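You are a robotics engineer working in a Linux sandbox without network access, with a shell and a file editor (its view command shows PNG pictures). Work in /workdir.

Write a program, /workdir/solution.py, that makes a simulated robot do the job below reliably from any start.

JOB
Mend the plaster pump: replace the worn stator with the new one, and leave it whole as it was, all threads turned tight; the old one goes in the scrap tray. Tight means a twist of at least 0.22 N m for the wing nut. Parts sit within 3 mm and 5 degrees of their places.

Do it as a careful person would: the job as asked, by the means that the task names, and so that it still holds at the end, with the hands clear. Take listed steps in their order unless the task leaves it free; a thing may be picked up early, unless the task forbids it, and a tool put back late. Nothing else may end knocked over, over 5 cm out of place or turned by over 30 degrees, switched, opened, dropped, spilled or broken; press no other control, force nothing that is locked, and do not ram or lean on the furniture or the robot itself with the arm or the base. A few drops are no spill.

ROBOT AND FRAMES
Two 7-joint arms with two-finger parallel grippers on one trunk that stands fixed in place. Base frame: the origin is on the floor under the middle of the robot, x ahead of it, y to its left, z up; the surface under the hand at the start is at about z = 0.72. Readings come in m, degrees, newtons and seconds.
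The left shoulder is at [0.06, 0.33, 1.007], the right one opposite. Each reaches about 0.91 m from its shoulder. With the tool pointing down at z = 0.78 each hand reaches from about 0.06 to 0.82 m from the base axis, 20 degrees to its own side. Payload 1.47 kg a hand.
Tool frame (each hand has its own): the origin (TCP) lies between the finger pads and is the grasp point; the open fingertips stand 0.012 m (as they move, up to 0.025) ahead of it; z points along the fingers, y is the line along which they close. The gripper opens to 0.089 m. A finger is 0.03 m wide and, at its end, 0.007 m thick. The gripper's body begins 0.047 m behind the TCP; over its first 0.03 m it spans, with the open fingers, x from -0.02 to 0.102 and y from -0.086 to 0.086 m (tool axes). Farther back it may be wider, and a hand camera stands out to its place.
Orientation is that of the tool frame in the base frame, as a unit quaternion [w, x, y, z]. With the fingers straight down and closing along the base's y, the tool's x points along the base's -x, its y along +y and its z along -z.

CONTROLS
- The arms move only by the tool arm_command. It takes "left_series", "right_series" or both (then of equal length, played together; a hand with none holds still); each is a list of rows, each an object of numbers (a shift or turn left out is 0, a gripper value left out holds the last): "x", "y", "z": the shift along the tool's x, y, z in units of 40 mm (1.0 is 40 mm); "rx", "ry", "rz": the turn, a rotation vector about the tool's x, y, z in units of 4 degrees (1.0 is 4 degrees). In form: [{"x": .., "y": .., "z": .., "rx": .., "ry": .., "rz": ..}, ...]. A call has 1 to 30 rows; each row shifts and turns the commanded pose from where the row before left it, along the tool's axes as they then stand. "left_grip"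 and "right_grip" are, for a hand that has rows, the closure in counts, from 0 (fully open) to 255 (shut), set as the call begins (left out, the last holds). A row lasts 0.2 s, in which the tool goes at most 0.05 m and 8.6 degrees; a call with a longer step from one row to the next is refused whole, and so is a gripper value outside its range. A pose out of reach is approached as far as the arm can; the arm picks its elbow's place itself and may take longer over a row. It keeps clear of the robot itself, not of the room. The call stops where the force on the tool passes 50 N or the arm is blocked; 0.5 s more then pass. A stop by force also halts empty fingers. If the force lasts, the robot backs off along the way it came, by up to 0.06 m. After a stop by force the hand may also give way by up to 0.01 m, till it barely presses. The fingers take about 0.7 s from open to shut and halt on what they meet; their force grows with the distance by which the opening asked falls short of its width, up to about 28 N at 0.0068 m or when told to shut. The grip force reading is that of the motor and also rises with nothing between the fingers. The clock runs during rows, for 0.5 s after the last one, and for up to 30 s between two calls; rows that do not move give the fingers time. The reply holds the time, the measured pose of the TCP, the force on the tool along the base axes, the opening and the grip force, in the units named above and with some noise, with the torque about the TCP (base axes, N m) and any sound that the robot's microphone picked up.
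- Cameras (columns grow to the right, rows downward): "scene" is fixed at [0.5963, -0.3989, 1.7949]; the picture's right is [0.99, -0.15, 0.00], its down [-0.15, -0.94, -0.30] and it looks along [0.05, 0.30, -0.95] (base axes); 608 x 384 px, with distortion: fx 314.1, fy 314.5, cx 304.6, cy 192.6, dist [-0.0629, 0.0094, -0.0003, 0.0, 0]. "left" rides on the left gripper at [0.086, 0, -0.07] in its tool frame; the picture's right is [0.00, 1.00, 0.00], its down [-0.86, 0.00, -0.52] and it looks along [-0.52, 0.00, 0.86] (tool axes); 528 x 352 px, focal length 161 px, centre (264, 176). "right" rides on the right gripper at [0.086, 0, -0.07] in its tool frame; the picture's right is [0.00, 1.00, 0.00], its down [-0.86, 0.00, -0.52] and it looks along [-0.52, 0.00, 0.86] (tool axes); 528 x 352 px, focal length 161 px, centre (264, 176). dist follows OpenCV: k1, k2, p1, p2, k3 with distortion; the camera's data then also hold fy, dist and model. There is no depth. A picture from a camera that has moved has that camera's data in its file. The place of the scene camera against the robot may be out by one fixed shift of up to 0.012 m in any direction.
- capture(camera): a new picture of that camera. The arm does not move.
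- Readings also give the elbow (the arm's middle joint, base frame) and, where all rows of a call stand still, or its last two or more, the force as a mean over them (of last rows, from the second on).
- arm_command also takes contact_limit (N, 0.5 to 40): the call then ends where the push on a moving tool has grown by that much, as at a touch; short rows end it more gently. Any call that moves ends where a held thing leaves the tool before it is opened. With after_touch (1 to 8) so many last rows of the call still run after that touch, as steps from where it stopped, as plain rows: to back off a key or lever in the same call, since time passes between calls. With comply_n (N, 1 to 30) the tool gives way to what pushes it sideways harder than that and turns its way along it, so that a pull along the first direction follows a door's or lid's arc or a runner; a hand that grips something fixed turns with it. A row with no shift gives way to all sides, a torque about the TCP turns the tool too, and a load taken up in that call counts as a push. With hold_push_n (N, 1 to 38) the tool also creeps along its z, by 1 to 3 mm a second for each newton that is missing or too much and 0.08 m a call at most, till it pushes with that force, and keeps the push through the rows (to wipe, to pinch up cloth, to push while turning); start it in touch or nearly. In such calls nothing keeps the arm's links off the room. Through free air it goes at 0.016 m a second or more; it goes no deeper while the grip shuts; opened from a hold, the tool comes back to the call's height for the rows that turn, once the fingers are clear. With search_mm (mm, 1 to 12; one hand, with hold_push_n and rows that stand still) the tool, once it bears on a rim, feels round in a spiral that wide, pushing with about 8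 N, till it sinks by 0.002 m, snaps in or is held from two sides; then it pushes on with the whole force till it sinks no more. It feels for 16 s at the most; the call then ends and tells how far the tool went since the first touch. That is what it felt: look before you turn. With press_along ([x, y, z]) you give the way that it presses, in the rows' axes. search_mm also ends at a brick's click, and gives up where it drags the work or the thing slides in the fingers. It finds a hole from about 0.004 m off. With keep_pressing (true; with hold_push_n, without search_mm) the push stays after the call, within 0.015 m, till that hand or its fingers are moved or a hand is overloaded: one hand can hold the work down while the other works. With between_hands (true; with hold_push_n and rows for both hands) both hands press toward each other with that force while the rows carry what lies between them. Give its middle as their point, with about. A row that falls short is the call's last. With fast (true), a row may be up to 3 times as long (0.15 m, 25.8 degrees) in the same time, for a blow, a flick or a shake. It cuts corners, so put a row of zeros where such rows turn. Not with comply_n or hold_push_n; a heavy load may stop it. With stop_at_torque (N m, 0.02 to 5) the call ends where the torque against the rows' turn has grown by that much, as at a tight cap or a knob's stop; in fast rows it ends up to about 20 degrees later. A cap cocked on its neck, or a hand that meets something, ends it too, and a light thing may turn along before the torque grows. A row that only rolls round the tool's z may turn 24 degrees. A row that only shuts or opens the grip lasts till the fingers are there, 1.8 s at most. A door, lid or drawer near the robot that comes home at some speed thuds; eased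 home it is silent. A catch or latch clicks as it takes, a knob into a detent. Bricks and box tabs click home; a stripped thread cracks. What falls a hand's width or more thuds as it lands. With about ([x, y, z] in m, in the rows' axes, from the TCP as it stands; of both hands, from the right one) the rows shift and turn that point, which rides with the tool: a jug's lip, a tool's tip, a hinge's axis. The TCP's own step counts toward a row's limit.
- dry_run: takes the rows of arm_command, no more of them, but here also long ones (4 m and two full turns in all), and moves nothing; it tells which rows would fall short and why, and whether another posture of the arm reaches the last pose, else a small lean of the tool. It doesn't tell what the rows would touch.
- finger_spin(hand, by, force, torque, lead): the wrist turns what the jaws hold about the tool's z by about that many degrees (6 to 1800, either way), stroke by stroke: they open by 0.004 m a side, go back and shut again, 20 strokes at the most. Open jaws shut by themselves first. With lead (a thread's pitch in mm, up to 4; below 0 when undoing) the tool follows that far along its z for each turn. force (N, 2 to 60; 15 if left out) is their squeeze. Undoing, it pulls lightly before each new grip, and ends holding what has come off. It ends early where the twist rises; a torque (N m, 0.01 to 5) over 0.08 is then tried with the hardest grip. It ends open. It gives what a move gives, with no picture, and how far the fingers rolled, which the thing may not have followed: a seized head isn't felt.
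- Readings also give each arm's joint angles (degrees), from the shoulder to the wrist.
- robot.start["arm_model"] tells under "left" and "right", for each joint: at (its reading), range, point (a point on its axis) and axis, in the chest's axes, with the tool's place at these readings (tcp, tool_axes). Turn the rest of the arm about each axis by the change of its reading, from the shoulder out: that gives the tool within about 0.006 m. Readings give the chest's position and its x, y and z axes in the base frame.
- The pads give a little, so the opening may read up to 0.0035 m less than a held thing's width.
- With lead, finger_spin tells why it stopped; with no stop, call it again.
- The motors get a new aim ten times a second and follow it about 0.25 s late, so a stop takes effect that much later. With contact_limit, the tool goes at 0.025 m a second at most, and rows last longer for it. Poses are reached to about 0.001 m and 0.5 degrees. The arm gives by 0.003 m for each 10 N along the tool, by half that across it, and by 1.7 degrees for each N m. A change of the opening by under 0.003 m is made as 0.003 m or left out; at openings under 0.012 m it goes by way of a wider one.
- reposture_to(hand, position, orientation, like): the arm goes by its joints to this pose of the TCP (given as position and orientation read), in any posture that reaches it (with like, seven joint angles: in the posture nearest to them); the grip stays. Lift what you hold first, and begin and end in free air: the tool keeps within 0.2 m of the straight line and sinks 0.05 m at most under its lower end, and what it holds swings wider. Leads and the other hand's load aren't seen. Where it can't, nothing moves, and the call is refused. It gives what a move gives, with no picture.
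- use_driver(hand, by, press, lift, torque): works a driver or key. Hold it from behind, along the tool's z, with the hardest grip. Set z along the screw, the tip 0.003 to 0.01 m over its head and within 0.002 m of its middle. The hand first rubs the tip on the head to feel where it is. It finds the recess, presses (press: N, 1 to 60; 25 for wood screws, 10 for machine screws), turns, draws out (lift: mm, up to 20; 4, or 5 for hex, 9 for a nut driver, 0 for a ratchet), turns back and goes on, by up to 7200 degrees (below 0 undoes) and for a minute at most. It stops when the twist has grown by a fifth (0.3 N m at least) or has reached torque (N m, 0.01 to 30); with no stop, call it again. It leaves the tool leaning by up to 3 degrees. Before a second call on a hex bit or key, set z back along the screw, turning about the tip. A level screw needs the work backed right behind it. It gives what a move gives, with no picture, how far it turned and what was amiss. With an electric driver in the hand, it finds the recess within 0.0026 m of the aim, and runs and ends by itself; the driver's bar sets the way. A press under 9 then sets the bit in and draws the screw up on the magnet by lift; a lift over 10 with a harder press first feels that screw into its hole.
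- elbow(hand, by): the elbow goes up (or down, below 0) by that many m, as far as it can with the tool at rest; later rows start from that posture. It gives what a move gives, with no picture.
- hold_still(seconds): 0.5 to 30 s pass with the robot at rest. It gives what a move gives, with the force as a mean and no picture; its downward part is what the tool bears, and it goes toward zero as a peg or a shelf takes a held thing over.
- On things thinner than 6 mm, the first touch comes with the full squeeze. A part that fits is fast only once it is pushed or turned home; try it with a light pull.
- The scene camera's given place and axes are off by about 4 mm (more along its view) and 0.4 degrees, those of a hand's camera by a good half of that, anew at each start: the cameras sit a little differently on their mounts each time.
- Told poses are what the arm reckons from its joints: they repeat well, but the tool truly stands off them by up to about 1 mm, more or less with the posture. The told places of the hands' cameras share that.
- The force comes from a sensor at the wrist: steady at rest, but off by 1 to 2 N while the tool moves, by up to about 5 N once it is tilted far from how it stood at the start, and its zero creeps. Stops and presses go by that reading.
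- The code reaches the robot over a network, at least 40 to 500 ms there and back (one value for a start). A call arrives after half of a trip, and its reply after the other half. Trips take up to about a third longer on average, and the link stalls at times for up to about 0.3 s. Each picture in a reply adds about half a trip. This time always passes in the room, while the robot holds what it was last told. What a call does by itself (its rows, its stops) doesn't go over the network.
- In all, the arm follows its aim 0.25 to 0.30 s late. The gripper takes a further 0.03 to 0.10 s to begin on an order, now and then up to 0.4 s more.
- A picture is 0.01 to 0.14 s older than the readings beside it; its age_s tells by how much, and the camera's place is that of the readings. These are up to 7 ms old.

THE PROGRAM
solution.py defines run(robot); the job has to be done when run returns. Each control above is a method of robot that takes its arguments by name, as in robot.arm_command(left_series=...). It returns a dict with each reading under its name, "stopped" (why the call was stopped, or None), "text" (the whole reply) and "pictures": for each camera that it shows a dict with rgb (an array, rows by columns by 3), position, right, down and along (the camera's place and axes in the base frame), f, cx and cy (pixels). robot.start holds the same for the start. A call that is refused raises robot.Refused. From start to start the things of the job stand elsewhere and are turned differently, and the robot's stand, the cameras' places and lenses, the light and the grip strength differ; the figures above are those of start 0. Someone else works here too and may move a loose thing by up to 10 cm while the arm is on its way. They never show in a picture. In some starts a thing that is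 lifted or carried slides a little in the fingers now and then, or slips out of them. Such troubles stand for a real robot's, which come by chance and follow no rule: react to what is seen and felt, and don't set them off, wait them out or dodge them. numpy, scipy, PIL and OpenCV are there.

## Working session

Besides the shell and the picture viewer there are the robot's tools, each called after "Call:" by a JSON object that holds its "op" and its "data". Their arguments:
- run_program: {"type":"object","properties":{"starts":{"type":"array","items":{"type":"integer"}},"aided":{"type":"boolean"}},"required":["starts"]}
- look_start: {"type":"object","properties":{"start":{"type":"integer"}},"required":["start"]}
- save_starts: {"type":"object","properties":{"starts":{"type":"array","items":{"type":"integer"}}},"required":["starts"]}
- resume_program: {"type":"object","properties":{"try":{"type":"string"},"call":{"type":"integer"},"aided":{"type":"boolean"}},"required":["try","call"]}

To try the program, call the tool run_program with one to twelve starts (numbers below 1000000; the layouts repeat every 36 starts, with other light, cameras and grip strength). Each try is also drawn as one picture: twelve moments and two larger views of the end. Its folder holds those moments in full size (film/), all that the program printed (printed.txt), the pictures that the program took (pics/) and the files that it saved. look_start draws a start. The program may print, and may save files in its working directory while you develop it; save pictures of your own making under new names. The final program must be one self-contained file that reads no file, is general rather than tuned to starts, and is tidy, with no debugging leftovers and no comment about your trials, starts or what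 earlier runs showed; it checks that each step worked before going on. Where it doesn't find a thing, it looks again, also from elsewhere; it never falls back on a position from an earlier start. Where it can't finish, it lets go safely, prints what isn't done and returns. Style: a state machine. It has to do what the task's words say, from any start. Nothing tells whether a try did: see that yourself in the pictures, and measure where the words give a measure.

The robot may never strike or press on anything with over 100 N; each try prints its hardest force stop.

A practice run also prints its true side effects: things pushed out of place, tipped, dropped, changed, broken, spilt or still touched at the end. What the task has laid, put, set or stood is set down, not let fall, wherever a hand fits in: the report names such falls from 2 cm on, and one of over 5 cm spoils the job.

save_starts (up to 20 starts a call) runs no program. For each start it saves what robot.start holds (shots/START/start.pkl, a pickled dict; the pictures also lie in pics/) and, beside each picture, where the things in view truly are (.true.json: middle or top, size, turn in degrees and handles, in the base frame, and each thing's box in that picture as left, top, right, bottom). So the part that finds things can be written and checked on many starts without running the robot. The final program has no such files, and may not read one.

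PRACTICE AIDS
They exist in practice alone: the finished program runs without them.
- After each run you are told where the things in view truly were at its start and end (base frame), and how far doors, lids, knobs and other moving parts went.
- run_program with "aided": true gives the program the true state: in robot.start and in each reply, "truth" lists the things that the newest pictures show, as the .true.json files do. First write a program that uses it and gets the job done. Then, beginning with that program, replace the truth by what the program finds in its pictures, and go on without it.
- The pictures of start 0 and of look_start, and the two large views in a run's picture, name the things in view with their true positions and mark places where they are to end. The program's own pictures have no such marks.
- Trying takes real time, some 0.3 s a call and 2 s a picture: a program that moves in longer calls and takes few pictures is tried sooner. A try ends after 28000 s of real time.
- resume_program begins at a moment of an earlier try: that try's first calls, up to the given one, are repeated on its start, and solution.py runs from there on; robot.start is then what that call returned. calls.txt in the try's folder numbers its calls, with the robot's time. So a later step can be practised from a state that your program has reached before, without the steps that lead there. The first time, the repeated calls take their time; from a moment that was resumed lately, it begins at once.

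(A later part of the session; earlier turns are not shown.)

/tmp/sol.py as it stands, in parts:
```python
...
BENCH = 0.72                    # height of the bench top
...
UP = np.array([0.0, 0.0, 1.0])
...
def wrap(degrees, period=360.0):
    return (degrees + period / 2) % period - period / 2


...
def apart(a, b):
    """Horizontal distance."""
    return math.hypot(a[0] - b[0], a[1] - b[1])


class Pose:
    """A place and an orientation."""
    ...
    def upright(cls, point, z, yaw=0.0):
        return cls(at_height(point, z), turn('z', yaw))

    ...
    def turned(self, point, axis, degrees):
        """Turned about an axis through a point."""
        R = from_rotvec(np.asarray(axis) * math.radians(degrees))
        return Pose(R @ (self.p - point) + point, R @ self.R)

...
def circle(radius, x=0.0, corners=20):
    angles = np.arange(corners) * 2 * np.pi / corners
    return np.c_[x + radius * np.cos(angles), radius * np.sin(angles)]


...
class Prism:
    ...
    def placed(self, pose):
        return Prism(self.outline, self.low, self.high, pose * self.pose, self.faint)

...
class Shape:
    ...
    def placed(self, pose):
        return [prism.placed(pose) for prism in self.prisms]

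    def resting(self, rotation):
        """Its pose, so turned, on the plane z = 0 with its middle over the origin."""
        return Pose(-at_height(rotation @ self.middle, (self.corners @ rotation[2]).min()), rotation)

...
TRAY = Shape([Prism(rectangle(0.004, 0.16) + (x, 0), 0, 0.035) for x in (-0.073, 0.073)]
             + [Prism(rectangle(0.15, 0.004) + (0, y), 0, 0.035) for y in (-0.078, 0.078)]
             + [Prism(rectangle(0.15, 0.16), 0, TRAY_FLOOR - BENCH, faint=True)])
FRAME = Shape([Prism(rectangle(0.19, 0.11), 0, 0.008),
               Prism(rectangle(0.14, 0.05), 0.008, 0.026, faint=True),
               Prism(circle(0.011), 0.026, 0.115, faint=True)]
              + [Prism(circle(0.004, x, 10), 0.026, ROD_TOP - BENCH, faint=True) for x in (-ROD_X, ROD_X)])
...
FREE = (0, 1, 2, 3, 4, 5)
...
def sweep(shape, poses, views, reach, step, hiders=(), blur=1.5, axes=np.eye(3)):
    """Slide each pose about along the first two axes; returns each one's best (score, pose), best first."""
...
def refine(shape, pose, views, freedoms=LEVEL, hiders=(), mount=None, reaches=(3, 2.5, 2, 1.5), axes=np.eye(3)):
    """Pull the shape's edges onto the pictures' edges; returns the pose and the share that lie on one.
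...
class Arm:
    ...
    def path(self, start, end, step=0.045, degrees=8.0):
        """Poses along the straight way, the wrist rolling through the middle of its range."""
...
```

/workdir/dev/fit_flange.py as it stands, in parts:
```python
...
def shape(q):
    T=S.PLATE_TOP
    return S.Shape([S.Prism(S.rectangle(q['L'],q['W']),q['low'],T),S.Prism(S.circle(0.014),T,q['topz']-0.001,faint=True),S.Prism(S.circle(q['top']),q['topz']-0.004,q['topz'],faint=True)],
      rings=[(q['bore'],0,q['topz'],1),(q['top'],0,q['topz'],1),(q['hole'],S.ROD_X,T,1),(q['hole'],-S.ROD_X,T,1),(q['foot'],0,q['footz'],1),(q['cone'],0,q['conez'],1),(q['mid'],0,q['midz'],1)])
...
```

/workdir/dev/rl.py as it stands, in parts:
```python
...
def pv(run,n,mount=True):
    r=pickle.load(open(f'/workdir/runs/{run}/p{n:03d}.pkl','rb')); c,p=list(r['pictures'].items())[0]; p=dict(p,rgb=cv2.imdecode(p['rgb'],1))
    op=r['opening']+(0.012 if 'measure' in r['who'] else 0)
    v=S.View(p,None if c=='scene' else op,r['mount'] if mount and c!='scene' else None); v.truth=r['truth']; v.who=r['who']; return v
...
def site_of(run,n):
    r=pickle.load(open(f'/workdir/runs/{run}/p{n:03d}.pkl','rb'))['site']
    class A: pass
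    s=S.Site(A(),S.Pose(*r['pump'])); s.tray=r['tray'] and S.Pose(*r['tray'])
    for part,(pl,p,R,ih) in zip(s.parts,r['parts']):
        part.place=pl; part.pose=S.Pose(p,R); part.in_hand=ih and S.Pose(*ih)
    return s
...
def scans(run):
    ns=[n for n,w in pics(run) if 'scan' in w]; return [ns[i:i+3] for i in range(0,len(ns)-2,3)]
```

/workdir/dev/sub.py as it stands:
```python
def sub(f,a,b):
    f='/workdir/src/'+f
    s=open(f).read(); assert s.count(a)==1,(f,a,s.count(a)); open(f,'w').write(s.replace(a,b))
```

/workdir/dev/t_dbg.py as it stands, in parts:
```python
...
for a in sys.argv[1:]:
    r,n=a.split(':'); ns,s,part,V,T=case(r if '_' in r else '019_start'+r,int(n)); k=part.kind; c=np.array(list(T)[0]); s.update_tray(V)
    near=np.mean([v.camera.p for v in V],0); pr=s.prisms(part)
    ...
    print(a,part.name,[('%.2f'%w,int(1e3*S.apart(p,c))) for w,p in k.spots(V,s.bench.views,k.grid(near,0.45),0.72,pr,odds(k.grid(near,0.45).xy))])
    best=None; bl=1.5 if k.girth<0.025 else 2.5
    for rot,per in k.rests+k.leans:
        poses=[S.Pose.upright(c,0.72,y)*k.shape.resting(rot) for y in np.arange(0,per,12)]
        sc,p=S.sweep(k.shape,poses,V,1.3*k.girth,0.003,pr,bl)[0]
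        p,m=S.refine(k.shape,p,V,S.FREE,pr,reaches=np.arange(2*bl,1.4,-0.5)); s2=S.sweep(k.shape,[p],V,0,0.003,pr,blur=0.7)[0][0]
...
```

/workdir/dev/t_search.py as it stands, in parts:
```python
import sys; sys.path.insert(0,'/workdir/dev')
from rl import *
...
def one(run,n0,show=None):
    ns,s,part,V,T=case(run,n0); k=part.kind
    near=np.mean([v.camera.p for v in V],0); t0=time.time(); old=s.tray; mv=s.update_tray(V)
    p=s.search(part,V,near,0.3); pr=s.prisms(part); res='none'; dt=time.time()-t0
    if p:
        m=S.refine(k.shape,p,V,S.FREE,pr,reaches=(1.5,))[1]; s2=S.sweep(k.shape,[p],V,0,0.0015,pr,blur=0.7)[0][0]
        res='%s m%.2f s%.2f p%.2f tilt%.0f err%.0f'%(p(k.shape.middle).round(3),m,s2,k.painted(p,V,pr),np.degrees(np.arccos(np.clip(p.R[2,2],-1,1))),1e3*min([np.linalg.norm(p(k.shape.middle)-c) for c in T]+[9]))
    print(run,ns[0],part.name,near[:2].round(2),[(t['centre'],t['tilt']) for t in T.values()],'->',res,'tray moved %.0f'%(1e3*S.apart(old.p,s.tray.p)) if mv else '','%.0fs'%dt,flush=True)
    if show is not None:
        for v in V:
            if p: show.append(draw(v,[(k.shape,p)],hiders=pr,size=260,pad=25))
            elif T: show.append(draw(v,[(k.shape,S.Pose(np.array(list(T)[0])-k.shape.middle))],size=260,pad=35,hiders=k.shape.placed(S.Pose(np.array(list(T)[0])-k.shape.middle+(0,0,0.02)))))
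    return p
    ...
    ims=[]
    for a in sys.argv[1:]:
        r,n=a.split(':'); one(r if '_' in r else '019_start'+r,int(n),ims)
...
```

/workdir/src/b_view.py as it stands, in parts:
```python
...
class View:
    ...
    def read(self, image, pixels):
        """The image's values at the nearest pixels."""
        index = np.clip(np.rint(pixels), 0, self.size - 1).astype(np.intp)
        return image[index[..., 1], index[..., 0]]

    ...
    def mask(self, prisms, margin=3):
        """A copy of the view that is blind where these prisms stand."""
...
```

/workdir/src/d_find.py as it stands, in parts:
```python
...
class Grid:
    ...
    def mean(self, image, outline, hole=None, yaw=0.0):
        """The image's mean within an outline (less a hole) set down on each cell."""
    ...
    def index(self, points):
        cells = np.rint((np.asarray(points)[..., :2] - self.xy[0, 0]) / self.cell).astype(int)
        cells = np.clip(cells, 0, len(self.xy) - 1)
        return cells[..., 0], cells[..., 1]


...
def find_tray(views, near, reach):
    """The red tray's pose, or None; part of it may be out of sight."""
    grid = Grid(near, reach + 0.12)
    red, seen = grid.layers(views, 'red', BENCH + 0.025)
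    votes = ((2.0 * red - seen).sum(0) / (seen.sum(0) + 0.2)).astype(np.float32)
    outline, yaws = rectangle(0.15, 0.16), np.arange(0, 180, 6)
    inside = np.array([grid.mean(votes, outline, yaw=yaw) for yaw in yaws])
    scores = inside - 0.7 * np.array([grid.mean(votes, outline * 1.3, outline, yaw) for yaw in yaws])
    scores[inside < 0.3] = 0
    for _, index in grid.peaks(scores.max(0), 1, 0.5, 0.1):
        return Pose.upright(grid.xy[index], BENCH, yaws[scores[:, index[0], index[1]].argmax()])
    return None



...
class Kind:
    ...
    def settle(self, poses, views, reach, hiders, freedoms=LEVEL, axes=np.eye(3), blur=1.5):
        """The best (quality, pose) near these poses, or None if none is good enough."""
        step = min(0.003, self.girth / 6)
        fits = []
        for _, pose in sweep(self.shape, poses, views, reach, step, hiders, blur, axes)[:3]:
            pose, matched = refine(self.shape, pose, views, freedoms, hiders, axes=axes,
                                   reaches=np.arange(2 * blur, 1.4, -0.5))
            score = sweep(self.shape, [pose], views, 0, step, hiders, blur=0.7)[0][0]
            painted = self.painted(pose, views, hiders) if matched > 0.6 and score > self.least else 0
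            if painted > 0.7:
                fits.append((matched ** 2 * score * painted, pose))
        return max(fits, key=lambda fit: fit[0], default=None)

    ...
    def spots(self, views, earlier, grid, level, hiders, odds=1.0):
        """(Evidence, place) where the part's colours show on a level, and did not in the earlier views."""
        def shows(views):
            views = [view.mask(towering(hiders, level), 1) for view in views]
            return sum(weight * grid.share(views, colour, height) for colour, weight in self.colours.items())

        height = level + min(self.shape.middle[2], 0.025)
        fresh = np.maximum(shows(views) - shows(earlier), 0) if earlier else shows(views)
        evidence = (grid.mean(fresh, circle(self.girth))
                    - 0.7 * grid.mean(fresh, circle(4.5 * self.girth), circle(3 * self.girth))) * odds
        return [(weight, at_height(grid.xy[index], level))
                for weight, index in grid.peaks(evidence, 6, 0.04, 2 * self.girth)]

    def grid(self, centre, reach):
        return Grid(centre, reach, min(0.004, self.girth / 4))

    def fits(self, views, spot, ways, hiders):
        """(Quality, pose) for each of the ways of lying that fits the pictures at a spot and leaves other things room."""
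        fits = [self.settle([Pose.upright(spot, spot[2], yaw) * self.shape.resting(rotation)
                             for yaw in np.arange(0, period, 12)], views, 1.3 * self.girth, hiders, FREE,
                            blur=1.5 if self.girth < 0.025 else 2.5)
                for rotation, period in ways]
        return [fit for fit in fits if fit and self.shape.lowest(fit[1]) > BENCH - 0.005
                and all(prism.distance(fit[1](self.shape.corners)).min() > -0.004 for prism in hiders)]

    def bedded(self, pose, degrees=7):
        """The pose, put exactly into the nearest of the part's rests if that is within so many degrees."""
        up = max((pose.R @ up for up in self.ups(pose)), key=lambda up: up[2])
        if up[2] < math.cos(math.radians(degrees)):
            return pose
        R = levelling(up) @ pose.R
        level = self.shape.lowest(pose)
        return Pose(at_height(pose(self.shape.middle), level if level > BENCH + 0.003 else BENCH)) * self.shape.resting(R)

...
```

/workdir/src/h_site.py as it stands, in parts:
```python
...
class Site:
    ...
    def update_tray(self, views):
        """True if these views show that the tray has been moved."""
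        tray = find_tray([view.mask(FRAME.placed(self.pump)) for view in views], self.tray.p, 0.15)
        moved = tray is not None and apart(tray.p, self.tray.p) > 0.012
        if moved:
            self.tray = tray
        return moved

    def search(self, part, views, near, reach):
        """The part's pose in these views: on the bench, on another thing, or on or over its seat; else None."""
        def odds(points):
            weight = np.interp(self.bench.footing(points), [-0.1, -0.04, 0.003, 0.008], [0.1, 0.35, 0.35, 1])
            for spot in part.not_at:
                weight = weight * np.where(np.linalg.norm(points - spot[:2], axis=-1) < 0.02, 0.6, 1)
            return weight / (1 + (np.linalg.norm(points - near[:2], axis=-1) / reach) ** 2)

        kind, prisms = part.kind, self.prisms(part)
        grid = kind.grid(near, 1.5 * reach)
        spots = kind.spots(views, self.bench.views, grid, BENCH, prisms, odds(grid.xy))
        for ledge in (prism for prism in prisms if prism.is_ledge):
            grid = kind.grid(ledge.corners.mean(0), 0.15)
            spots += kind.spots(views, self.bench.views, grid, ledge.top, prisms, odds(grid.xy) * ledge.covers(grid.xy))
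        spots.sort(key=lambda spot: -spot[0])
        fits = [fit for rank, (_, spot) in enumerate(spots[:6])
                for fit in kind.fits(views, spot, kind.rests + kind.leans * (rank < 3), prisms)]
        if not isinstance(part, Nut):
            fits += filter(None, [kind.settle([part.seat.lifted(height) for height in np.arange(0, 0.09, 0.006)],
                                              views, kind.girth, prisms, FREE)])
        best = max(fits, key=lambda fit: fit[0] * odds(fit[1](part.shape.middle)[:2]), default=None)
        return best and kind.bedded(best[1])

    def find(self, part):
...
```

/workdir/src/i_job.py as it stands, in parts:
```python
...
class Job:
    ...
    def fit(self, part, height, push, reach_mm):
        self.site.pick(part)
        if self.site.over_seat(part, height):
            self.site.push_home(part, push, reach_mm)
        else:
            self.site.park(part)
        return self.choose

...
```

```bash
cd /workdir; python3 - <<'E'
import sys; sys.path.insert(0,'/workdir/dev')
from sub import sub
sub('d_find.py','''        step = min(0.003, self.girth / 6)
''','''        step = min(0.0016 * blur, self.girth / 6)
''')
sub('d_find.py','''        fits = [self.settle([Pose.upright(spot, spot[2], yaw) * self.shape.resting(rotation)
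                             for yaw in np.arange(0, period, 12)], views, 1.3 * self.girth, hiders, FREE,
                            blur=1.5 if self.girth < 0.025 else 2.5)
                for rotation, period in ways]
''','''        reach, blur = (0.044, 2.5) if self.girth > 0.02 else (0.012, 1.5)
        fits = [self.settle([Pose.upright(spot, spot[2], yaw) * self.shape.resting(rotation)
                             for yaw in np.arange(0, period, 12)], views, reach, hiders, FREE, blur=blur)
                for rotation, period in ways]
''')
E
export OMP_NUM_THREADS=1 OPENBLAS_NUM_THREADS=1
(python3 dev/t_search.py 10:129 10:136 10:143 10:150 10:199 10:206 11:84 11:96 11:108 11:115 11:122 11:194 11:249 11:256 11:263 11:270 12:49 12:123 12:130 12:137 12:144 13:86 13:93 13:100 13:112 13:214 13:221 13:228 14:85 14:109 14:116  > /tmp/o1.txt &
sleep 3; python3 dev/t_search.py 018_start1:142 018_start5:217 018_start5:226 018_start8:119 018_start8:201 018_start8:210 15:85 15:96 15:103 15:112 15:119 15:298 15:305 16:49 16:115 16:122 16:129 16:136 16:143 16:251 16:258 16:269 16:294 16:319 17:49 17:96 17:103 17:112 17:121 14:123 14:130 > /tmp/o2.txt; wait); cat /tmp/o1.txt /tmp/o2.txt | cut -c5-
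```

```text
start10 129 new stator [ 0.66 -0.36] [([0.79, -0.387, 0.745], 90)] -> [ 0.791 -0.386  0.745] m0.92 s0.75 p1.00 tilt90 err1  15s
start10 136 new stator [ 0.52 -0.35] [([0.79, -0.387, 0.745], 90)] -> [ 0.792 -0.386  0.745] m0.93 s0.79 p1.00 tilt90 err2  12s
start10 143 new stator [ 0.52 -0.07] [([0.79, -0.387, 0.745], 90)] -> [ 0.523 -0.058  0.775] m0.99 s0.77 p1.00 tilt0 err425  13s
start10 150 new stator [ 0.72 -0.35] [([0.79, -0.387, 0.745], 90)] -> [ 0.791 -0.386  0.745] m0.93 s0.75 p1.00 tilt90 err1 tray moved 17 16s
start10 199 flange [ 0.66 -0.21] [([0.46, -0.441, 0.747], 0)] -> [ 0.46  -0.442  0.747] m0.68 s0.54 p1.00 tilt0 err1  22s
start10 206 flange [ 0.52 -0.35] [([0.46, -0.441, 0.747], 0)] -> [ 0.461 -0.44   0.747] m0.87 s0.70 p1.00 tilt0 err1  24s
start11 84 wing nut [0.56 0.23] [([0.613, 0.192, 0.731], 0), ([0.464, 0.229, 0.728], 90)] -> [0.464 0.231 0.728] m0.78 s0.25 p1.55 tilt71 err2  13s
start11 96 wing nut [0.47 0.23] [([0.613, 0.192, 0.731], 0), ([0.464, 0.229, 0.728], 90)] -> [0.464 0.231 0.726] m0.80 s0.27 p1.20 tilt88 err3  13s
start11 108 wing nut [0.47 0.23] [([0.613, 0.192, 0.731], 0), ([0.464, 0.229, 0.728], 90)] -> [0.464 0.231 0.726] m0.78 s0.26 p1.15 tilt89 err3  13s
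start11 115 wing nut [0.61 0.2 ] [([0.613, 0.192, 0.731], 0), ([0.464, 0.229, 0.728], 90)] -> [0.464 0.231 0.727] m0.69 s0.24 p1.34 tilt110 err2  12s
start11 122 wing nut [0.61 0.12] [([0.613, 0.192, 0.731], 0), ([0.464, 0.229, 0.728], 90)] -> [0.465 0.23  0.729] m0.79 s0.23 p0.93 tilt83 err2  10s
start11 194 wing nut [0.49 0.18] [([0.613, 0.192, 0.731], 0), ([0.489, 0.167, 0.728], 90)] -> [0.612 0.194 0.732] m0.72 s0.20 p0.99 tilt170 err2  13s
start11 249 new stator [0.61 0.12] [([0.859, 0.27, 0.744], 90)] -> [0.859 0.271 0.745] m0.67 s0.70 p0.83 tilt90 err1  13s
start11 256 new stator [0.71 0.25] [([0.859, 0.27, 0.744], 90)] -> [0.858 0.271 0.745] m0.89 s0.73 p0.62 tilt90 err2 tray moved 12 14s
start11 263 new stator [0.41 0.32] [([0.859, 0.27, 0.744], 90)] -> [0.414 0.371 0.774] m0.98 s0.75 p1.00 tilt0 err457  13s
start11 270 new stator [0.72 0.32] [([0.859, 0.27, 0.744], 90)] -> [0.858 0.271 0.745] m0.91 s0.66 p0.95 tilt90 err2  15s
start12 49 wing nut [ 0.6  -0.15] [([0.522, -0.19, 0.731], 0), ([0.699, -0.182, 0.867], 0)] -> [ 0.522 -0.189  0.732] m0.85 s0.25 p1.22 tilt0 err1  12s
start12 123 worn stator [ 0.52 -0.28] [([0.539, 0.078, 0.766], 67)] -> none tray moved 20 15s
start12 130 worn stator [0.52 0.  ] [([0.539, 0.078, 0.766], 67)] -> [0.539 0.078 0.766] m0.91 s0.66 p1.00 tilt68 err0 tray moved 18 15s
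start12 137 worn stator [ 0.72 -0.29] [([0.539, 0.078, 0.766], 67)] -> none tray moved 20 16s
start12 144 worn stator [ 0.68 -0.09] [([0.539, 0.078, 0.766], 67)] -> [ 0.606 -0.334  0.776] m0.69 s0.48 p1.00 tilt102 err418 tray moved 17 9s
start13 86 wing nut [ 0.56 -0.19] [([0.606, -0.265, 0.731], 0), ([0.564, -0.215, 0.728], 90)] -> [ 0.564 -0.215  0.728] m0.76 s0.26 p1.37 tilt89 err1  12s
start13 93 wing nut [ 0.66 -0.05] [([0.606, -0.265, 0.731], 0), ([0.564, -0.215, 0.728], 90)] -> none  12s
start13 100 wing nut [ 0.52 -0.28] [([0.606, -0.265, 0.731], 0), ([0.564, -0.215, 0.728], 90)] -> [ 0.564 -0.215  0.728] m0.84 s0.36 p1.48 tilt91 err0  12s
start13 112 wing nut [ 0.56 -0.2 ] [([0.606, -0.265, 0.731], 0), ([0.564, -0.215, 0.728], 90)] -> [ 0.563 -0.215  0.73 ] m0.78 s0.28 p1.46 tilt96 err2  12s
start13 214 flange [ 0.52 -0.28] [([0.488, -0.296, 0.744], 111)] -> [ 0.49  -0.299  0.745] m0.66 s0.50 p1.00 tilt104 err4  22s
start13 221 flange [0.52 0.  ] [([0.488, -0.296, 0.744], 111)] -> [ 0.487 -0.295  0.745] m0.75 s0.39 p1.00 tilt111 err2  22s
start13 228 flange [ 0.72 -0.29] [([0.488, -0.296, 0.744], 111)] -> [ 0.488 -0.295  0.745] m0.83 s0.41 p1.00 tilt111 err1  24s
start14 85 wing nut [0.63 0.37] [([0.563, 0.29, 0.731], 0), ([0.696, 0.279, 0.731], 0)] -> [0.694 0.279 0.732] m0.88 s0.28 p1.13 tilt0 err2  12s
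start14 109 flange [0.56 0.22] [([0.582, 0.336, 0.747], 122)] -> [0.58  0.337 0.748] m0.91 s0.61 p1.00 tilt122 err2  26s
start14 116 flange [0.36 0.42] [([0.582, 0.336, 0.747], 122)] -> [0.581 0.337 0.747] m0.84 s0.46 p1.00 tilt122 err2  25s
start1 142 new stator [ 0.7 -0.2] [([0.743, -0.181, 0.77], 0)] -> [ 0.744 -0.181  0.77 ] m0.93 s0.77 p1.00 tilt0 err1  15s
start5 217 wing nut [ 0.56 -0.2 ] [([0.555, -0.207, 0.731], 0), ([0.465, -0.159, 0.731], 0)] -> [ 0.556 -0.206  0.732] m0.90 s0.25 p1.22 tilt0 err1  12s
start5 226 wing nut [ 0.7  -0.49] [([0.555, -0.207, 0.731], 0), ([0.465, -0.159, 0.731], 0)] -> [ 0.684 -0.102  0.742] m0.67 s0.45 p0.98 tilt129 err167  10s
start8 119 worn stator [0.56 0.42] [([0.565, 0.415, 0.796], 0)] -> [0.563 0.415 0.797] m0.96 s0.66 p1.00 tilt0 err2  13s
start8 201 wing nut [0.56 0.29] [([0.56, 0.291, 0.731], 0), ([0.663, 0.289, 0.731], 0)] -> [0.559 0.29  0.732] m0.84 s0.25 p1.28 tilt0 err1 tray moved 12 13s
start8 210 wing nut [0.56 0.21] [([0.56, 0.291, 0.731], 0), ([0.663, 0.289, 0.731], 0)] -> [0.559 0.29  0.732] m0.86 s0.33 p1.53 tilt0 err1 tray moved 12 13s
start15 85 wing nut [0.64 0.54] [([0.567, 0.292, 0.731], 0), ([0.551, 0.489, 0.731], 180)] -> [0.551 0.49  0.732] m0.84 s0.32 p1.05 tilt180 err1  14s
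start15 96 wing nut [0.55 0.49] [([0.567, 0.292, 0.731], 0), ([0.551, 0.489, 0.731], 180)] -> [0.551 0.49  0.732] m0.83 s0.31 p1.15 tilt180 err1  14s
start15 103 wing nut [0.7  0.48] [([0.567, 0.292, 0.731], 0), ([0.551, 0.489, 0.731], 180)] -> [0.552 0.49  0.732] m0.84 s0.34 p1.33 tilt180 err1  13s
start15 112 wing nut [0.7  0.48] [([0.567, 0.292, 0.731], 0), ([0.551, 0.489, 0.731], 180)] -> [0.552 0.49  0.732] m0.84 s0.35 p1.30 tilt180 err1  13s
start15 119 wing nut [0.57 0.22] [([0.567, 0.292, 0.731], 0), ([0.551, 0.489, 0.731], 180)] -> [0.461 0.398 0.737] m0.63 s0.19 p0.77 tilt168 err128  10s
start15 298 flange [0.57 0.22] [([0.689, 0.151, 0.744], 111)] -> [0.689 0.153 0.745] m0.82 s0.40 p1.00 tilt111 err2  24s
start15 305 flange [0.37 0.42] [([0.689, 0.151, 0.744], 111)] -> [0.682 0.156 0.749] m0.71 s0.37 p1.00 tilt111 err10  21s
start16 49 wing nut [ 0.61 -0.29] [([0.609, -0.27, 0.731], 0), ([0.699, -0.253, 0.867], 0)] -> [ 0.609 -0.27   0.732] m0.79 s0.21 p1.07 tilt0 err1  12s
start16 115 worn stator [ 0.59 -0.07] [([0.733, -0.115, 0.745], 90)] -> none  14s
start16 122 worn stator [ 0.52 -0.35] [([0.733, -0.115, 0.745], 90)] -> none  15s
start16 129 worn stator [ 0.23 -0.14] [([0.733, -0.115, 0.745], 90)] -> none  15s
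start16 136 worn stator [ 0.52 -0.07] [([0.733, -0.115, 0.745], 90)] -> none  15s
start16 143 worn stator [ 0.72 -0.35] [([0.733, -0.115, 0.745], 90)] -> none  13s
start16 251 worn stator [ 0.58 -0.19] [([0.557, -0.008, 0.749], 90)] -> none  16s
start16 258 worn stator [ 0.51 -0.03] [([0.557, -0.008, 0.749], 90)] -> [ 0.558 -0.007  0.748] m0.84 s0.73 p1.00 tilt90 err2  15s
start16 269 worn stator [ 0.51 -0.03] [([0.557, -0.008, 0.749], 90)] -> [ 0.558 -0.007  0.748] m0.88 s0.74 p1.00 tilt90 err2  15s
start16 294 worn stator [ 0.51 -0.03] [([0.555, -0.005, 0.749], 90)] -> [ 0.556 -0.004  0.748] m0.84 s0.73 p1.00 tilt90 err2  15s
start16 319 worn stator [ 0.51 -0.02] [([0.553, -0.002, 0.749], 90)] -> [ 0.554 -0.001  0.745] m0.71 s0.68 p1.00 tilt90 err4  15s
start17 49 wing nut [ 0.6  -0.34] [([0.604, -0.322, 0.731], 0), ([0.699, -0.253, 0.867], 0)] -> [ 0.604 -0.321  0.732] m0.87 s0.27 p1.30 tilt0 err1  11s
start17 96 wing nut [ 0.52 -0.35] [([0.604, -0.322, 0.731], 0), ([0.66, -0.208, 0.907], 0)] -> [ 0.661 -0.208  0.906] m0.65 s0.43 p0.77 tilt0 err1  12s
start17 103 wing nut [ 0.72 -0.37] [([0.604, -0.322, 0.731], 0), ([0.66, -0.208, 0.907], 0)] -> [ 0.659 -0.121  0.726] m0.67 s0.18 p0.80 tilt105 err200  11s
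start17 112 wing nut [ 0.72 -0.32] [([0.604, -0.322, 0.731], 0), ([0.66, -0.208, 0.907], 0)] -> none  12s
start17 121 wing nut [ 0.72 -0.32] [([0.604, -0.322, 0.731], 0), ([0.66, -0.208, 0.907], 0)] -> none  12s
start14 123 flange [0.71 0.41] [([0.582, 0.336, 0.747], 122)] -> [0.581 0.336 0.748] m0.85 s0.42 p1.00 tilt122 err2  27s
start14 130 flange [0.56 0.52] [([0.582, 0.336, 0.747], 122)] -> [0.581 0.337 0.748] m0.90 s0.48 p1.00 tilt121 err2  26s
```

```bash
cd /workdir; python3 - <<'E'
import sys; sys.path.insert(0,'/workdir/dev')
s=open('/workdir/dev/t_dbg.py').read().replace("bl=1.5 if k.girth<0.025","bl=1.5 if k.girth<0.02").replace("1.3*k.girth,0.003","0.044,0.004"); open('/workdir/dev/t_dbg.py','w').write(s)
E
cd dev; python3 t_dbg.py 16:115 16:136 16:122 12:144| grep -v "m 0.[1-4]"
cat > /tmp/q.py <<'E'
import sys; sys.path.insert(0,'/workdir/dev')
from t_search import *
for run in ['019_start10','019_start11','019_start12','019_start16','018_start8','019_start13','019_start15']:
    for ns in scans(run)[:6]:
        V=[pv(run,n) for n in ns]; s=site_of(run,ns[0]); T=[t for v in V for t in v.truth if 'scrap' in t['name']]
        if not T: continue
        c=np.array(T[-1].get('centre') or T[-1]['top']); W=[v.mask(S.FRAME.placed(s.pump)) for v in V]
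        t=S.find_tray(W,s.tray.p,0.15)
        if not t: print(run,ns[0],'none'); continue
        r,m=S.refine(S.TRAY,t,W,reaches=(5,4,3,2))
        print(run,ns[0],'old %.0f new %.0f refined %.0f m%.2f'%tuple([1e3*S.apart(p.p,c) for p in (s.tray,t,r)]+[m]),'yaw',[round(S.wrap(p.yaw-T[-1]['yaw'],180)) for p in (s.tray,t,r)])
E
python3 /tmp/q.py
```

```text
16:115 worn stator [('0.42', 41), ('0.36', 17), ('0.34', 375), ('0.27', 419), ('0.27', 466), ('0.26', 50)]
   tilt  90 sweep 0.33 m 0.59 s 0.51 paint 1.00 err 3 tilt 90 low 0.719 pen 0.023
   tilt  58 sweep 0.22 m 0.52 s 0.38 paint 1.00 err 20 tilt 67 low 0.722 pen 0.026
   tilt  74 sweep 0.29 m 0.64 s 0.58 paint 1.00 err 7 tilt 87 low 0.724 pen 0.021
16:136 worn stator [('0.34', 47), ('0.32', 46), ('0.31', 401), ('0.27', 451), ('0.23', 5), ('0.21', 177)]
   tilt  90 sweep 0.33 m 0.84 s 0.64 paint 1.00 err 1 tilt 90 low 0.721 pen 0.022
   tilt  74 sweep 0.28 m 0.59 s 0.39 paint 1.00 err 17 tilt 71 low 0.719 pen 0.018
16:122 worn stator [('0.22', 47), ('0.17', 189), ('0.17', 29), ('0.15', 186), ('0.14', 51), ('0.14', 208)]
   tilt   0 sweep 0.09 m 0.55 s 0.28 paint 1.00 err 39 tilt 3 low 0.720 pen 0.039
   tilt  90 sweep 0.34 m 0.90 s 0.56 paint 1.00 err 1 tilt 91 low 0.720 pen 0.023
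   tilt  58 sweep 0.20 m 0.54 s 0.33 paint 1.00 err 42 tilt 59 low 0.731 pen 0.019
   tilt  74 sweep 0.29 m 0.51 s 0.35 paint 1.00 err 17 tilt 76 low 0.722 pen 0.021
12:144 worn stator [('0.23', 520), ('0.21', 258), ('0.19', 55), ('0.18', 123), ('0.18', 636), ('0.18', 553)]
   tilt  90 sweep 0.23 m 0.59 s 0.18 paint 1.00 err 37 tilt 90 low 0.711 pen -0.002
   tilt  58 sweep 0.24 m 0.87 s 0.61 paint 1.00 err 4 tilt 65 low 0.726 pen 0.002
   tilt  74 sweep 0.31 m 0.85 s 0.61 paint 1.00 err 4 tilt 65 low 0.726 pen 0.002
019_start10 129 old 5 new 8 refined 2 m0.46 yaw [1, -5, -3]
019_start10 136 old 5 new 4 refined 3 m0.48 yaw [1, -5, -2]
019_start10 143 old 5 new 1 refined 1 m0.56 yaw [1, 1, 0]
019_start10 150 old 5 new 14 refined 8 m0.33 yaw [1, 1, 0]
019_start10 199 old 5 new 1 refined 3 m0.48 yaw [1, 1, 0]
019_start10 206 old 5 new 4 refined 2 m0.48 yaw [1, -5, -2]
019_start11 84 old 3 new 6 refined 3 m0.47 yaw [-3, -3, -2]
019_start11 96 old 3 new 6 refined 3 m0.46 yaw [-3, -3, -1]
019_start11 108 old 3 new 6 refined 3 m0.45 yaw [-3, -3, -1]
019_start11 115 old 3 new 6 refined 3 m0.50 yaw [-3, -3, -2]
019_start11 122 old 3 new 10 refined 4 m0.46 yaw [-3, -3, -2]
019_start11 129 old 3 new 2 refined 1 m0.57 yaw [-3, -3, -1]
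019_start12 49 old 5 new 5 refined 3 m0.52 yaw [-1, -1, -1]
019_start12 116 old 18 new 0 refined 1 m0.51 yaw [-1, -1, 0]
019_start12 123 old 18 new 9 refined 6 m0.37 yaw [-1, -7, -5]
019_start12 130 old 18 new 0 refined 1 m0.45 yaw [-1, -1, 0]
019_start12 137 old 18 new 17 refined 11 m0.45 yaw [-1, -1, -2]
019_start12 144 old 18 new 6 refined 1 m0.56 yaw [-1, -1, 0]
019_start16 49 old 5 new 8 refined 4 m0.38 yaw [2, 2, 1]
019_start16 115 old 5 new 5 refined 2 m0.48 yaw [2, 2, 1]
019_start16 122 old 5 new 1 refined 1 m0.35 yaw [2, 86, 86]
019_start16 129 old 5 new 6 refined 2 m0.60 yaw [2, 2, 0]
019_start16 136 old 5 new 5 refined 2 m0.47 yaw [2, 2, 1]
019_start16 143 old 5 new 5 refined 4 m0.43 yaw [2, 86, 87]
018_start8 119 old 6 new 6 refined 5 m0.52 yaw [-5, -5, -3]
018_start8 201 old 6 new 6 refined 2 m0.38 yaw [-5, 1, 1]
018_start8 210 old 6 new 6 refined 1 m0.40 yaw [-5, 1, 1]
018_start8 219 old 6 new 16 refined 9 m0.41 yaw [-5, -89, -90]
018_start8 228 old 6 new 2 refined 2 m0.53 yaw [-5, 1, -1]
018_start8 237 old 6 new 8 refined 6 m0.35 yaw [-5, -83, -83]
019_start13 86 old 3 new 3 refined 3 m0.49 yaw [-2, 4, 0]
019_start13 93 old 3 new 3 refined 3 m0.47 yaw [-2, 4, 1]
019_start13 100 old 3 new 6 refined 3 m0.48 yaw [-2, -2, 0]
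019_start13 112 old 3 new 3 refined 3 m0.49 yaw [-2, 4, 1]
019_start13 119 old 3 new 3 refined 2 m0.46 yaw [-2, 4, 1]
019_start13 126 old 3 new 6 refined 3 m0.46 yaw [-2, -2, -1]
019_start15 85 old 2 new 9 refined 8 m0.35 yaw [2, 2, 1]
019_start15 96 old 2 new 2 refined 0 m0.52 yaw [2, 2, 1]
019_start15 103 none
019_start15 112 none
019_start15 119 old 2 new 6 refined 3 m0.54 yaw [2, 2, 1]
019_start15 126 old 2 new 2 refined 1 m0.59 yaw [2, 2, 1]
```

```bash
cd /workdir; python3 - <<'E'
import sys; sys.path.insert(0,'/workdir/dev')
from sub import sub
sub('d_find.py','''        return Pose.upright(grid.xy[index], BENCH, yaws[scores[:, index[0], index[1]].argmax()])
    return None
''','''        rough = Pose.upright(grid.xy[index], BENCH, yaws[scores[:, index[0], index[1]].argmax()])
        return refine(TRAY, rough, views, reaches=(5, 4, 3, 2))[0]
    return None
''')
sub('d_find.py','''        evidence = (grid.mean(fresh, circle(self.girth))
                    - 0.7 *''','''        evidence = (0.4 * grid.mean(fresh, circle(self.girth)) + grid.mean(fresh, circle(2 * self.girth))
                    - 0.8 *''')
sub('d_find.py','''        reach, blur = (0.044, 2.5) if self.girth > 0.02 else (0.012, 1.5)
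        fits = [self.settle([Pose.upright(spot, spot[2], yaw) * self.shape.resting(rotation)
                             for yaw in np.arange(0, period, 12)], views, reach, hiders, FREE, blur=blur)
                for rotation, period in ways]
''','''        fits = []
        for rotation, period in ways:
            poses = [Pose.upright(spot, spot[2], yaw) * self.shape.resting(rotation) for yaw in range(0, period, 12)]
            if self.girth > 0.02:
                poses = [pose for _, pose in sweep(self.shape, poses, views, 0.04, 0.004, hiders, 2.5)[:2]]
                fits.append(self.settle(poses, views, 0, hiders, FREE, blur=2.5))
                poses = [pose.turned(pose(self.shape.middle), UP, yaw) for pose in poses for yaw in (-6, -3, 0, 3, 6)]
            fits.append(self.settle(poses, views, 0.012, hiders, FREE))
''')
sub('d_find.py','''    def bedded(self, pose, degrees=7):''','''    def bedded(self, pose, degrees):''')
sub('h_site.py','''        best = max(fits, key=lambda fit: fit[0] * odds(fit[1](part.shape.middle)[:2]), default=None)
        return best and kind.bedded(best[1])
''','''        taken = np.array([other.middle for other in self.parts if other.place != 'astray' and other is not part])
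        fits = [fit for fit in fits if np.linalg.norm(taken - fit[1](part.shape.middle), axis=1).min() > 0.018]
        best = max(fits, key=lambda fit: fit[0] * odds(fit[1](part.shape.middle)[:2]), default=None)
        return best and kind.bedded(best[1], 22 if isinstance(part, Nut) else 8)
''')
sub('h_site.py','''        spots.sort(key=lambda spot: -spot[0])
''','''        spots.sort(key=lambda spot: -spot[0])
        self.dbg=spots
''')
sub('h_site.py','> 0.012\n        if moved','> 0.01\n        if moved')
s=open('/workdir/dev/t_search.py').read().replace("'%.0fs'%dt,","'%.0fs'%dt,[('%.2f'%w,round(q[2]-0.72,3).item(),int(1e3*min(S.apart(q,c) for c in list(T)+[(9,9)]))) for w,q in s.dbg[:6]] if '-v' in sys.argv else '',").replace("for a in sys.argv[1:]:","for a in [a for a in sys.argv[1:] if ':' in a]:"); open('/workdir/dev/t_search.py','w').write(s)
E
export OMP_NUM_THREADS=1 OPENBLAS_NUM_THREADS=1
(python3 dev/t_search.py -v 10:143 11:194 11:263 12:123 12:137 12:144 13:93 14:97 13:214 10:194 > /tmp/o1.txt &
sleep 3; python3 dev/t_search.py -v 16:115 16:122 16:129 16:136 16:143 16:251 17:89 17:103 17:112 15:305 018_start5:226 > /tmp/o2.txt; wait); cat /tmp/o1.txt /tmp/o2.txt | cut -c5-
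```

```text
start10 143 new stator [ 0.52 -0.07] [([0.79, -0.387, 0.745], 90)] -> [ 0.791 -0.387  0.745] m0.87 s0.73 p0.93 tilt90 err1  12s [('0.38', 0.0, 18), ('0.28', 0.0, 26), ('0.18', 0.0, 474), ('0.17', 0.004, 472), ('0.17', 0.0, 63), ('0.14', 0.0, 689)]
start11 194 wing nut [0.49 0.18] [([0.613, 0.192, 0.731], 0), ([0.489, 0.167, 0.728], 90)] -> none  12s [('0.46', 0.0, 8), ('0.34', 0.008, 183), ('0.34', 0.0, 481), ('0.31', 0.0, 149), ('0.29', 0.0, 190), ('0.28', 0.0, 25)]
start11 263 new stator [0.41 0.32] [([0.859, 0.27, 0.744], 90)] -> [0.851 0.27  0.748] m0.78 s0.70 p1.00 tilt90 err10  13s [('0.31', 0.0, 33), ('0.18', 0.0, 500), ('0.18', 0.004, 503), ('0.16', 0.0, 27), ('0.14', 0.0, 730), ('0.14', 0.0, 818)]
start12 123 worn stator [ 0.52 -0.28] [([0.539, 0.078, 0.766], 67)] -> none tray moved 19 15s [('0.78', 0.014, 440), ('0.70', 0.054, 456), ('0.66', 0.004, 453), ('0.63', 0.017, 458), ('0.50', 0.014, 465), ('0.48', 0.004, 494)]
start12 137 worn stator [ 0.72 -0.29] [([0.539, 0.078, 0.766], 67)] -> none tray moved 18 15s [('0.73', 0.014, 482), ('0.69', 0.054, 459), ('0.67', 0.017, 465), ('0.67', 0.004, 484), ('0.66', 0.014, 439), ('0.62', 0.004, 443)]
start12 144 worn stator [ 0.68 -0.09] [([0.539, 0.078, 0.766], 67)] -> [ 0.607 -0.336  0.758] m0.44 s0.36 p1.00 tilt90 err420 tray moved 18 10s [('0.46', 0.014, 413), ('0.41', 0.1, 394), ('0.33', 0.014, 466), ('0.29', 0.004, 443), ('0.28', 0.004, 476), ('0.24', 0.0, 527)]
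start13 93 wing nut [ 0.66 -0.05] [([0.606, -0.265, 0.731], 0), ([0.564, -0.215, 0.728], 90)] -> [ 0.562 -0.211  0.728] m0.53 s0.30 p1.47 tilt90 err5  12s [('0.70', 0.0, 11), ('0.63', 0.0, 196), ('0.56', 0.008, 191), ('0.46', 0.0, 10), ('0.32', 0.0, 207), ('0.29', 0.0, 140)]
start14 102 flange [0.56 0.3 ] [([0.582, 0.336, 0.747], 122)] -> [0.58  0.337 0.748] m0.87 s0.42 p1.00 tilt122 err2  26s [('0.50', 0.0, 12), ('0.46', 0.008, 27), ('0.28', 0.0, 69), ('0.28', 0.0, 43), ('0.27', 0.008, 47), ('0.27', 0.008, 74)]
start13 214 flange [ 0.52 -0.28] [([0.488, -0.296, 0.744], 111)] -> [ 0.488 -0.296  0.745] m0.80 s0.45 p1.00 tilt111 err1  23s [('0.48', 0.0, 2), ('0.26', 0.104, 235), ('0.22', 0.126, 257), ('0.18', 0.0, 57), ('0.17', 0.0, 57), ('0.17', 0.0, 321)]
start10 199 flange [ 0.66 -0.21] [([0.46, -0.441, 0.747], 0)] -> [ 0.46  -0.441  0.747] m0.82 s0.56 p1.00 tilt0 err0  21s [('0.44', 0.0, 33), ('0.22', 0.104, 364), ('0.21', 0.104, 407), ('0.19', 0.0, 35), ('0.19', 0.0, 413), ('0.18', 0.0, 87)]
start16 115 worn stator [ 0.59 -0.07] [([0.733, -0.115, 0.745], 90)] -> none  16s [('0.70', 0.014, 261), ('0.62', 0.004, 263), ('0.61', 0.054, 256), ('0.60', 0.017, 251), ('0.55', 0.014, 244), ('0.50', 0.004, 250)]
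start16 122 worn stator [ 0.52 -0.35] [([0.733, -0.115, 0.745], 90)] -> none  16s [('0.76', 0.014, 272), ('0.70', 0.054, 272), ('0.64', 0.004, 266), ('0.61', 0.017, 266), ('0.45', 0.014, 282), ('0.44', 0.004, 281)]
start16 129 worn stator [ 0.23 -0.14] [([0.733, -0.115, 0.745], 90)] -> [ 0.458 -0.188  0.745] m0.59 s0.49 p1.00 tilt90 err284  15s [('0.59', 0.014, 298), ('0.44', 0.004, 286), ('0.42', 0.017, 284), ('0.39', 0.054, 283), ('0.39', 0.014, 298), ('0.36', 0.004, 282)]
start16 136 worn stator [ 0.52 -0.07] [([0.733, -0.115, 0.745], 90)] -> none  15s [('0.76', 0.014, 273), ('0.71', 0.054, 256), ('0.65', 0.004, 263), ('0.61', 0.017, 263), ('0.53', 0.014, 255), ('0.49', 0.004, 250)]
start16 143 worn stator [ 0.72 -0.35] [([0.733, -0.115, 0.745], 90)] -> none  12s [('0.54', 0.014, 250), ('0.52', 0.0, 8), ('0.36', 0.0, 38), ('0.36', 0.004, 261), ('0.28', 0.054, 257), ('0.27', 0.0, 53)]
start16 251 worn stator [ 0.58 -0.19] [([0.557, -0.008, 0.749], 90)] -> none  15s [('0.84', 0.054, 203), ('0.77', 0.014, 231), ('0.71', 0.004, 228), ('0.71', 0.017, 222), ('0.68', 0.014, 185), ('0.65', 0.004, 188)]
start17 89 wing nut [ 0.63 -0.16] [([0.604, -0.322, 0.731], 0), ([0.66, -0.208, 0.907], 0)] -> [ 0.66  -0.207  0.907] m0.84 s0.41 p1.14 tilt0 err1  13s [('0.46', 0.176, 6), ('0.33', 0.0, 107), ('0.31', 0.176, 12), ('0.29', 0.008, 106), ('0.27', 0.0, 35), ('0.26', 0.0, 99)]
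start17 103 wing nut [ 0.72 -0.37] [([0.604, -0.322, 0.731], 0), ([0.66, -0.208, 0.907], 0)] -> [ 0.66  -0.122  0.728] m0.58 s0.11 p0.75 tilt90 err198  10s [('0.41', 0.0, 157), ('0.30', 0.0, 315), ('0.29', 0.1, 163), ('0.24', 0.0, 347), ('0.22', 0.0, 94), ('0.21', 0.0, 325)]
start17 112 wing nut [ 0.72 -0.32] [([0.604, -0.322, 0.731], 0), ([0.66, -0.208, 0.907], 0)] -> none  12s [('0.30', 0.0, 148), ('0.26', 0.1, 161), ('0.23', 0.1, 140), ('0.23', 0.0, 163), ('0.22', 0.0, 95), ('0.19', 0.008, 87)]
start15 305 flange [0.37 0.42] [([0.689, 0.151, 0.744], 111)] -> [0.685 0.155 0.749] m0.81 s0.41 p1.00 tilt111 err8  24s [('0.21', 0.0, 20), ('0.20', 0.008, 332), ('0.18', 0.026, 326), ('0.16', 0.0, 74), ('0.15', 0.0, 515), ('0.14', 0.004, 357)]
start5 226 wing nut [ 0.7  -0.49] [([0.555, -0.207, 0.731], 0), ([0.465, -0.159, 0.731], 0)] -> [ 0.561 -0.205  0.727] m0.62 s0.30 p1.07 tilt125 err8  9s [('0.36', 0.0, 2), ('0.20', 0.0, 521), ('0.19', 0.0, 526), ('0.18', 0.0, 18), ('0.18', 0.008, 174), ('0.18', 0.0, 181)]
```

```bash
cd /workdir; python3 - <<'E'
import sys; sys.path.insert(0,'/workdir/dev')
from sub import sub
sub('h_site.py','''        for ledge in (prism for prism in prisms if prism.is_ledge):
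''','''        beneath = prisms if isinstance(part, Nut) else FRAME.placed(self.pump) + TRAY.placed(self.tray)
        for ledge in (prism for prism in beneath if prism.is_ledge):
''')
s=open('/workdir/dev/t_dbg.py').read().replace("c=np.array(list(T)[0]);","c=np.array(max(T,key=lambda c:T[c]['tilt']));").replace("0.044,0.004,pr","0.044 if bl>2 else 0.012,0.004 if bl>2 else 0.0015,pr"); open('/workdir/dev/t_dbg.py','w').write(s)
E
export OMP_NUM_THREADS=1 OPENBLAS_NUM_THREADS=1
(python3 dev/t_search.py -v 12:123 12:137 12:144 16:115 16:122 16:129 16:136 16:143 16:251  > /tmp/o1.txt &
cd dev; sleep 3; python3 t_dbg.py 11:194 11:84 13:93 13:112 > /tmp/o2.txt; cp /tmp/a.png /tmp/b.png; wait); cat /tmp/o1.txt /tmp/o2.txt | cut -c1-
```

```text
019_start12 123 worn stator [ 0.52 -0.28] [([0.539, 0.078, 0.766], 67)] -> none tray moved 19 14s [('0.22', 0.008, 311), ('0.17', 0.008, 246), ('0.17', 0.0, 310), ('0.14', 0.0, 270), ('0.13', 0.0, 231), ('0.12', 0.008, 208)]
019_start12 137 worn stator [ 0.72 -0.29] [([0.539, 0.078, 0.766], 67)] -> none tray moved 18 12s [('0.20', 0.026, 327), ('0.16', 0.008, 344), ('0.14', 0.0, 49), ('0.14', 0.004, 55), ('0.12', 0.0, 350), ('0.12', 0.0, 756)]
019_start12 144 worn stator [ 0.68 -0.09] [([0.539, 0.078, 0.766], 67)] -> [ 1.05  -0.194  0.772] m0.67 s0.46 p1.00 tilt32 err578 tray moved 18 10s [('0.24', 0.0, 527), ('0.22', 0.0, 251), ('0.20', 0.0, 564), ('0.19', 0.0, 492), ('0.18', 0.0, 127), ('0.16', 0.0, 158)]
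019_start16 115 worn stator [ 0.59 -0.07] [([0.733, -0.115, 0.745], 90)] -> [ 0.733 -0.115  0.745] m0.87 s0.64 p1.00 tilt90 err0  14s [('0.42', 0.0, 17), ('0.33', 0.0, 34), ('0.32', 0.0, 381), ('0.25', 0.0, 424), ('0.25', 0.0, 466), ('0.23', 0.0, 56)]
019_start16 122 worn stator [ 0.52 -0.35] [([0.733, -0.115, 0.745], 90)] -> [ 0.734 -0.115  0.745] m0.83 s0.55 p1.00 tilt90 err1  14s [('0.22', 0.0, 42), ('0.21', 0.008, 186), ('0.17', 0.0, 11), ('0.16', 0.0, 189), ('0.14', 0.0, 186), ('0.14', 0.008, 178)]
019_start16 129 worn stator [ 0.23 -0.14] [([0.733, -0.115, 0.745], 90)] -> [0.46  0.302 0.752] m0.74 s0.42 p1.00 tilt90 err499  11s [('0.27', 0.0, 482), ('0.25', 0.0, 457), ('0.22', 0.008, 189), ('0.20', 0.0, 519), ('0.18', 0.0, 182), ('0.14', 0.026, 160)]
019_start16 136 worn stator [ 0.52 -0.07] [([0.733, -0.115, 0.745], 90)] -> [ 0.733 -0.115  0.745] m0.84 s0.63 p1.00 tilt90 err0  13s [('0.36', 0.0, 429), ('0.29', 0.0, 41), ('0.26', 0.0, 24), ('0.26', 0.0, 473), ('0.26', 0.0, 386), ('0.20', 0.0, 569)]
019_start16 143 worn stator [ 0.72 -0.35] [([0.733, -0.115, 0.745], 90)] -> none  11s [('0.52', 0.0, 8), ('0.36', 0.0, 38), ('0.27', 0.0, 53), ('0.20', 0.0, 46), ('0.19', 0.0, 35), ('0.18', 0.0, 49)]
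019_start16 251 worn stator [ 0.58 -0.19] [([0.557, -0.008, 0.749], 90)] -> [ 0.557 -0.008  0.751] m0.95 s0.82 p1.00 tilt90 err2  14s [('0.65', 0.0, 13), ('0.64', 0.004, 15), ('0.42', 0.0, 38), ('0.38', 0.004, 51), ('0.37', 0.004, 43), ('0.33', 0.0, 54)]
11:194 wing nut [('0.46', 8), ('0.34', 481), ('0.31', 149), ('0.29', 228), ('0.28', 25), ('0.27', 113)]
   tilt  90 sweep 0.17 m 0.58 s 0.21 paint 0.28 err 6 tilt 95 low 0.719 pen 0.070
   tilt  45 sweep 0.12 m 0.37 s 0.15 paint 0.47 err 14 tilt 35 low 0.717 pen 0.063
11:84 wing nut [('0.83', 4), ('0.50', 18), ('0.40', 107), ('0.32', 127), ('0.32', 14), ('0.27', 93)]
   tilt  90 sweep 0.18 m 0.83 s 0.31 paint 1.57 err 4 tilt 77 low 0.715 pen 0.016
   tilt  45 sweep 0.15 m 0.70 s 0.23 paint 1.52 err 2 tilt 66 low 0.717 pen 0.016
   tilt 125 sweep 0.13 m 0.69 s 0.25 paint 1.54 err 3 tilt 98 low 0.718 pen 0.015
13:93 wing nut [('0.70', 11), ('0.63', 196), ('0.46', 10), ('0.32', 207), ('0.29', 140), ('0.27', 456)]
   tilt   0 sweep 0.19 m 0.40 s 0.16 paint 1.06 err 14 tilt 5 low 0.719 pen 0.031
   tilt 180 sweep 0.14 m 0.44 s 0.20 paint 0.55 err 10 tilt 171 low 0.714 pen 0.039
   tilt  90 sweep 0.28 m 0.56 s 0.33 paint 1.51 err 6 tilt 70 low 0.713 pen 0.030
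   tilt  45 sweep 0.26 m 0.52 s 0.33 paint 1.34 err 8 tilt 53 low 0.713 pen 0.034
   tilt 125 sweep 0.21 m 0.54 s 0.26 paint 0.91 err 6 tilt 122 low 0.714 pen 0.031
13:112 wing nut [('0.84', 6), ('0.52', 13), ('0.44', 300), ('0.38', 298), ('0.37', 144), ('0.35', 303)]
   tilt  90 sweep 0.15 m 0.78 s 0.27 paint 1.44 err 1 tilt 92 low 0.721 pen 0.024
   tilt 125 sweep 0.13 m 0.48 s 0.19 paint 0.84 err 8 tilt 102 low 0.715 pen 0.032
```

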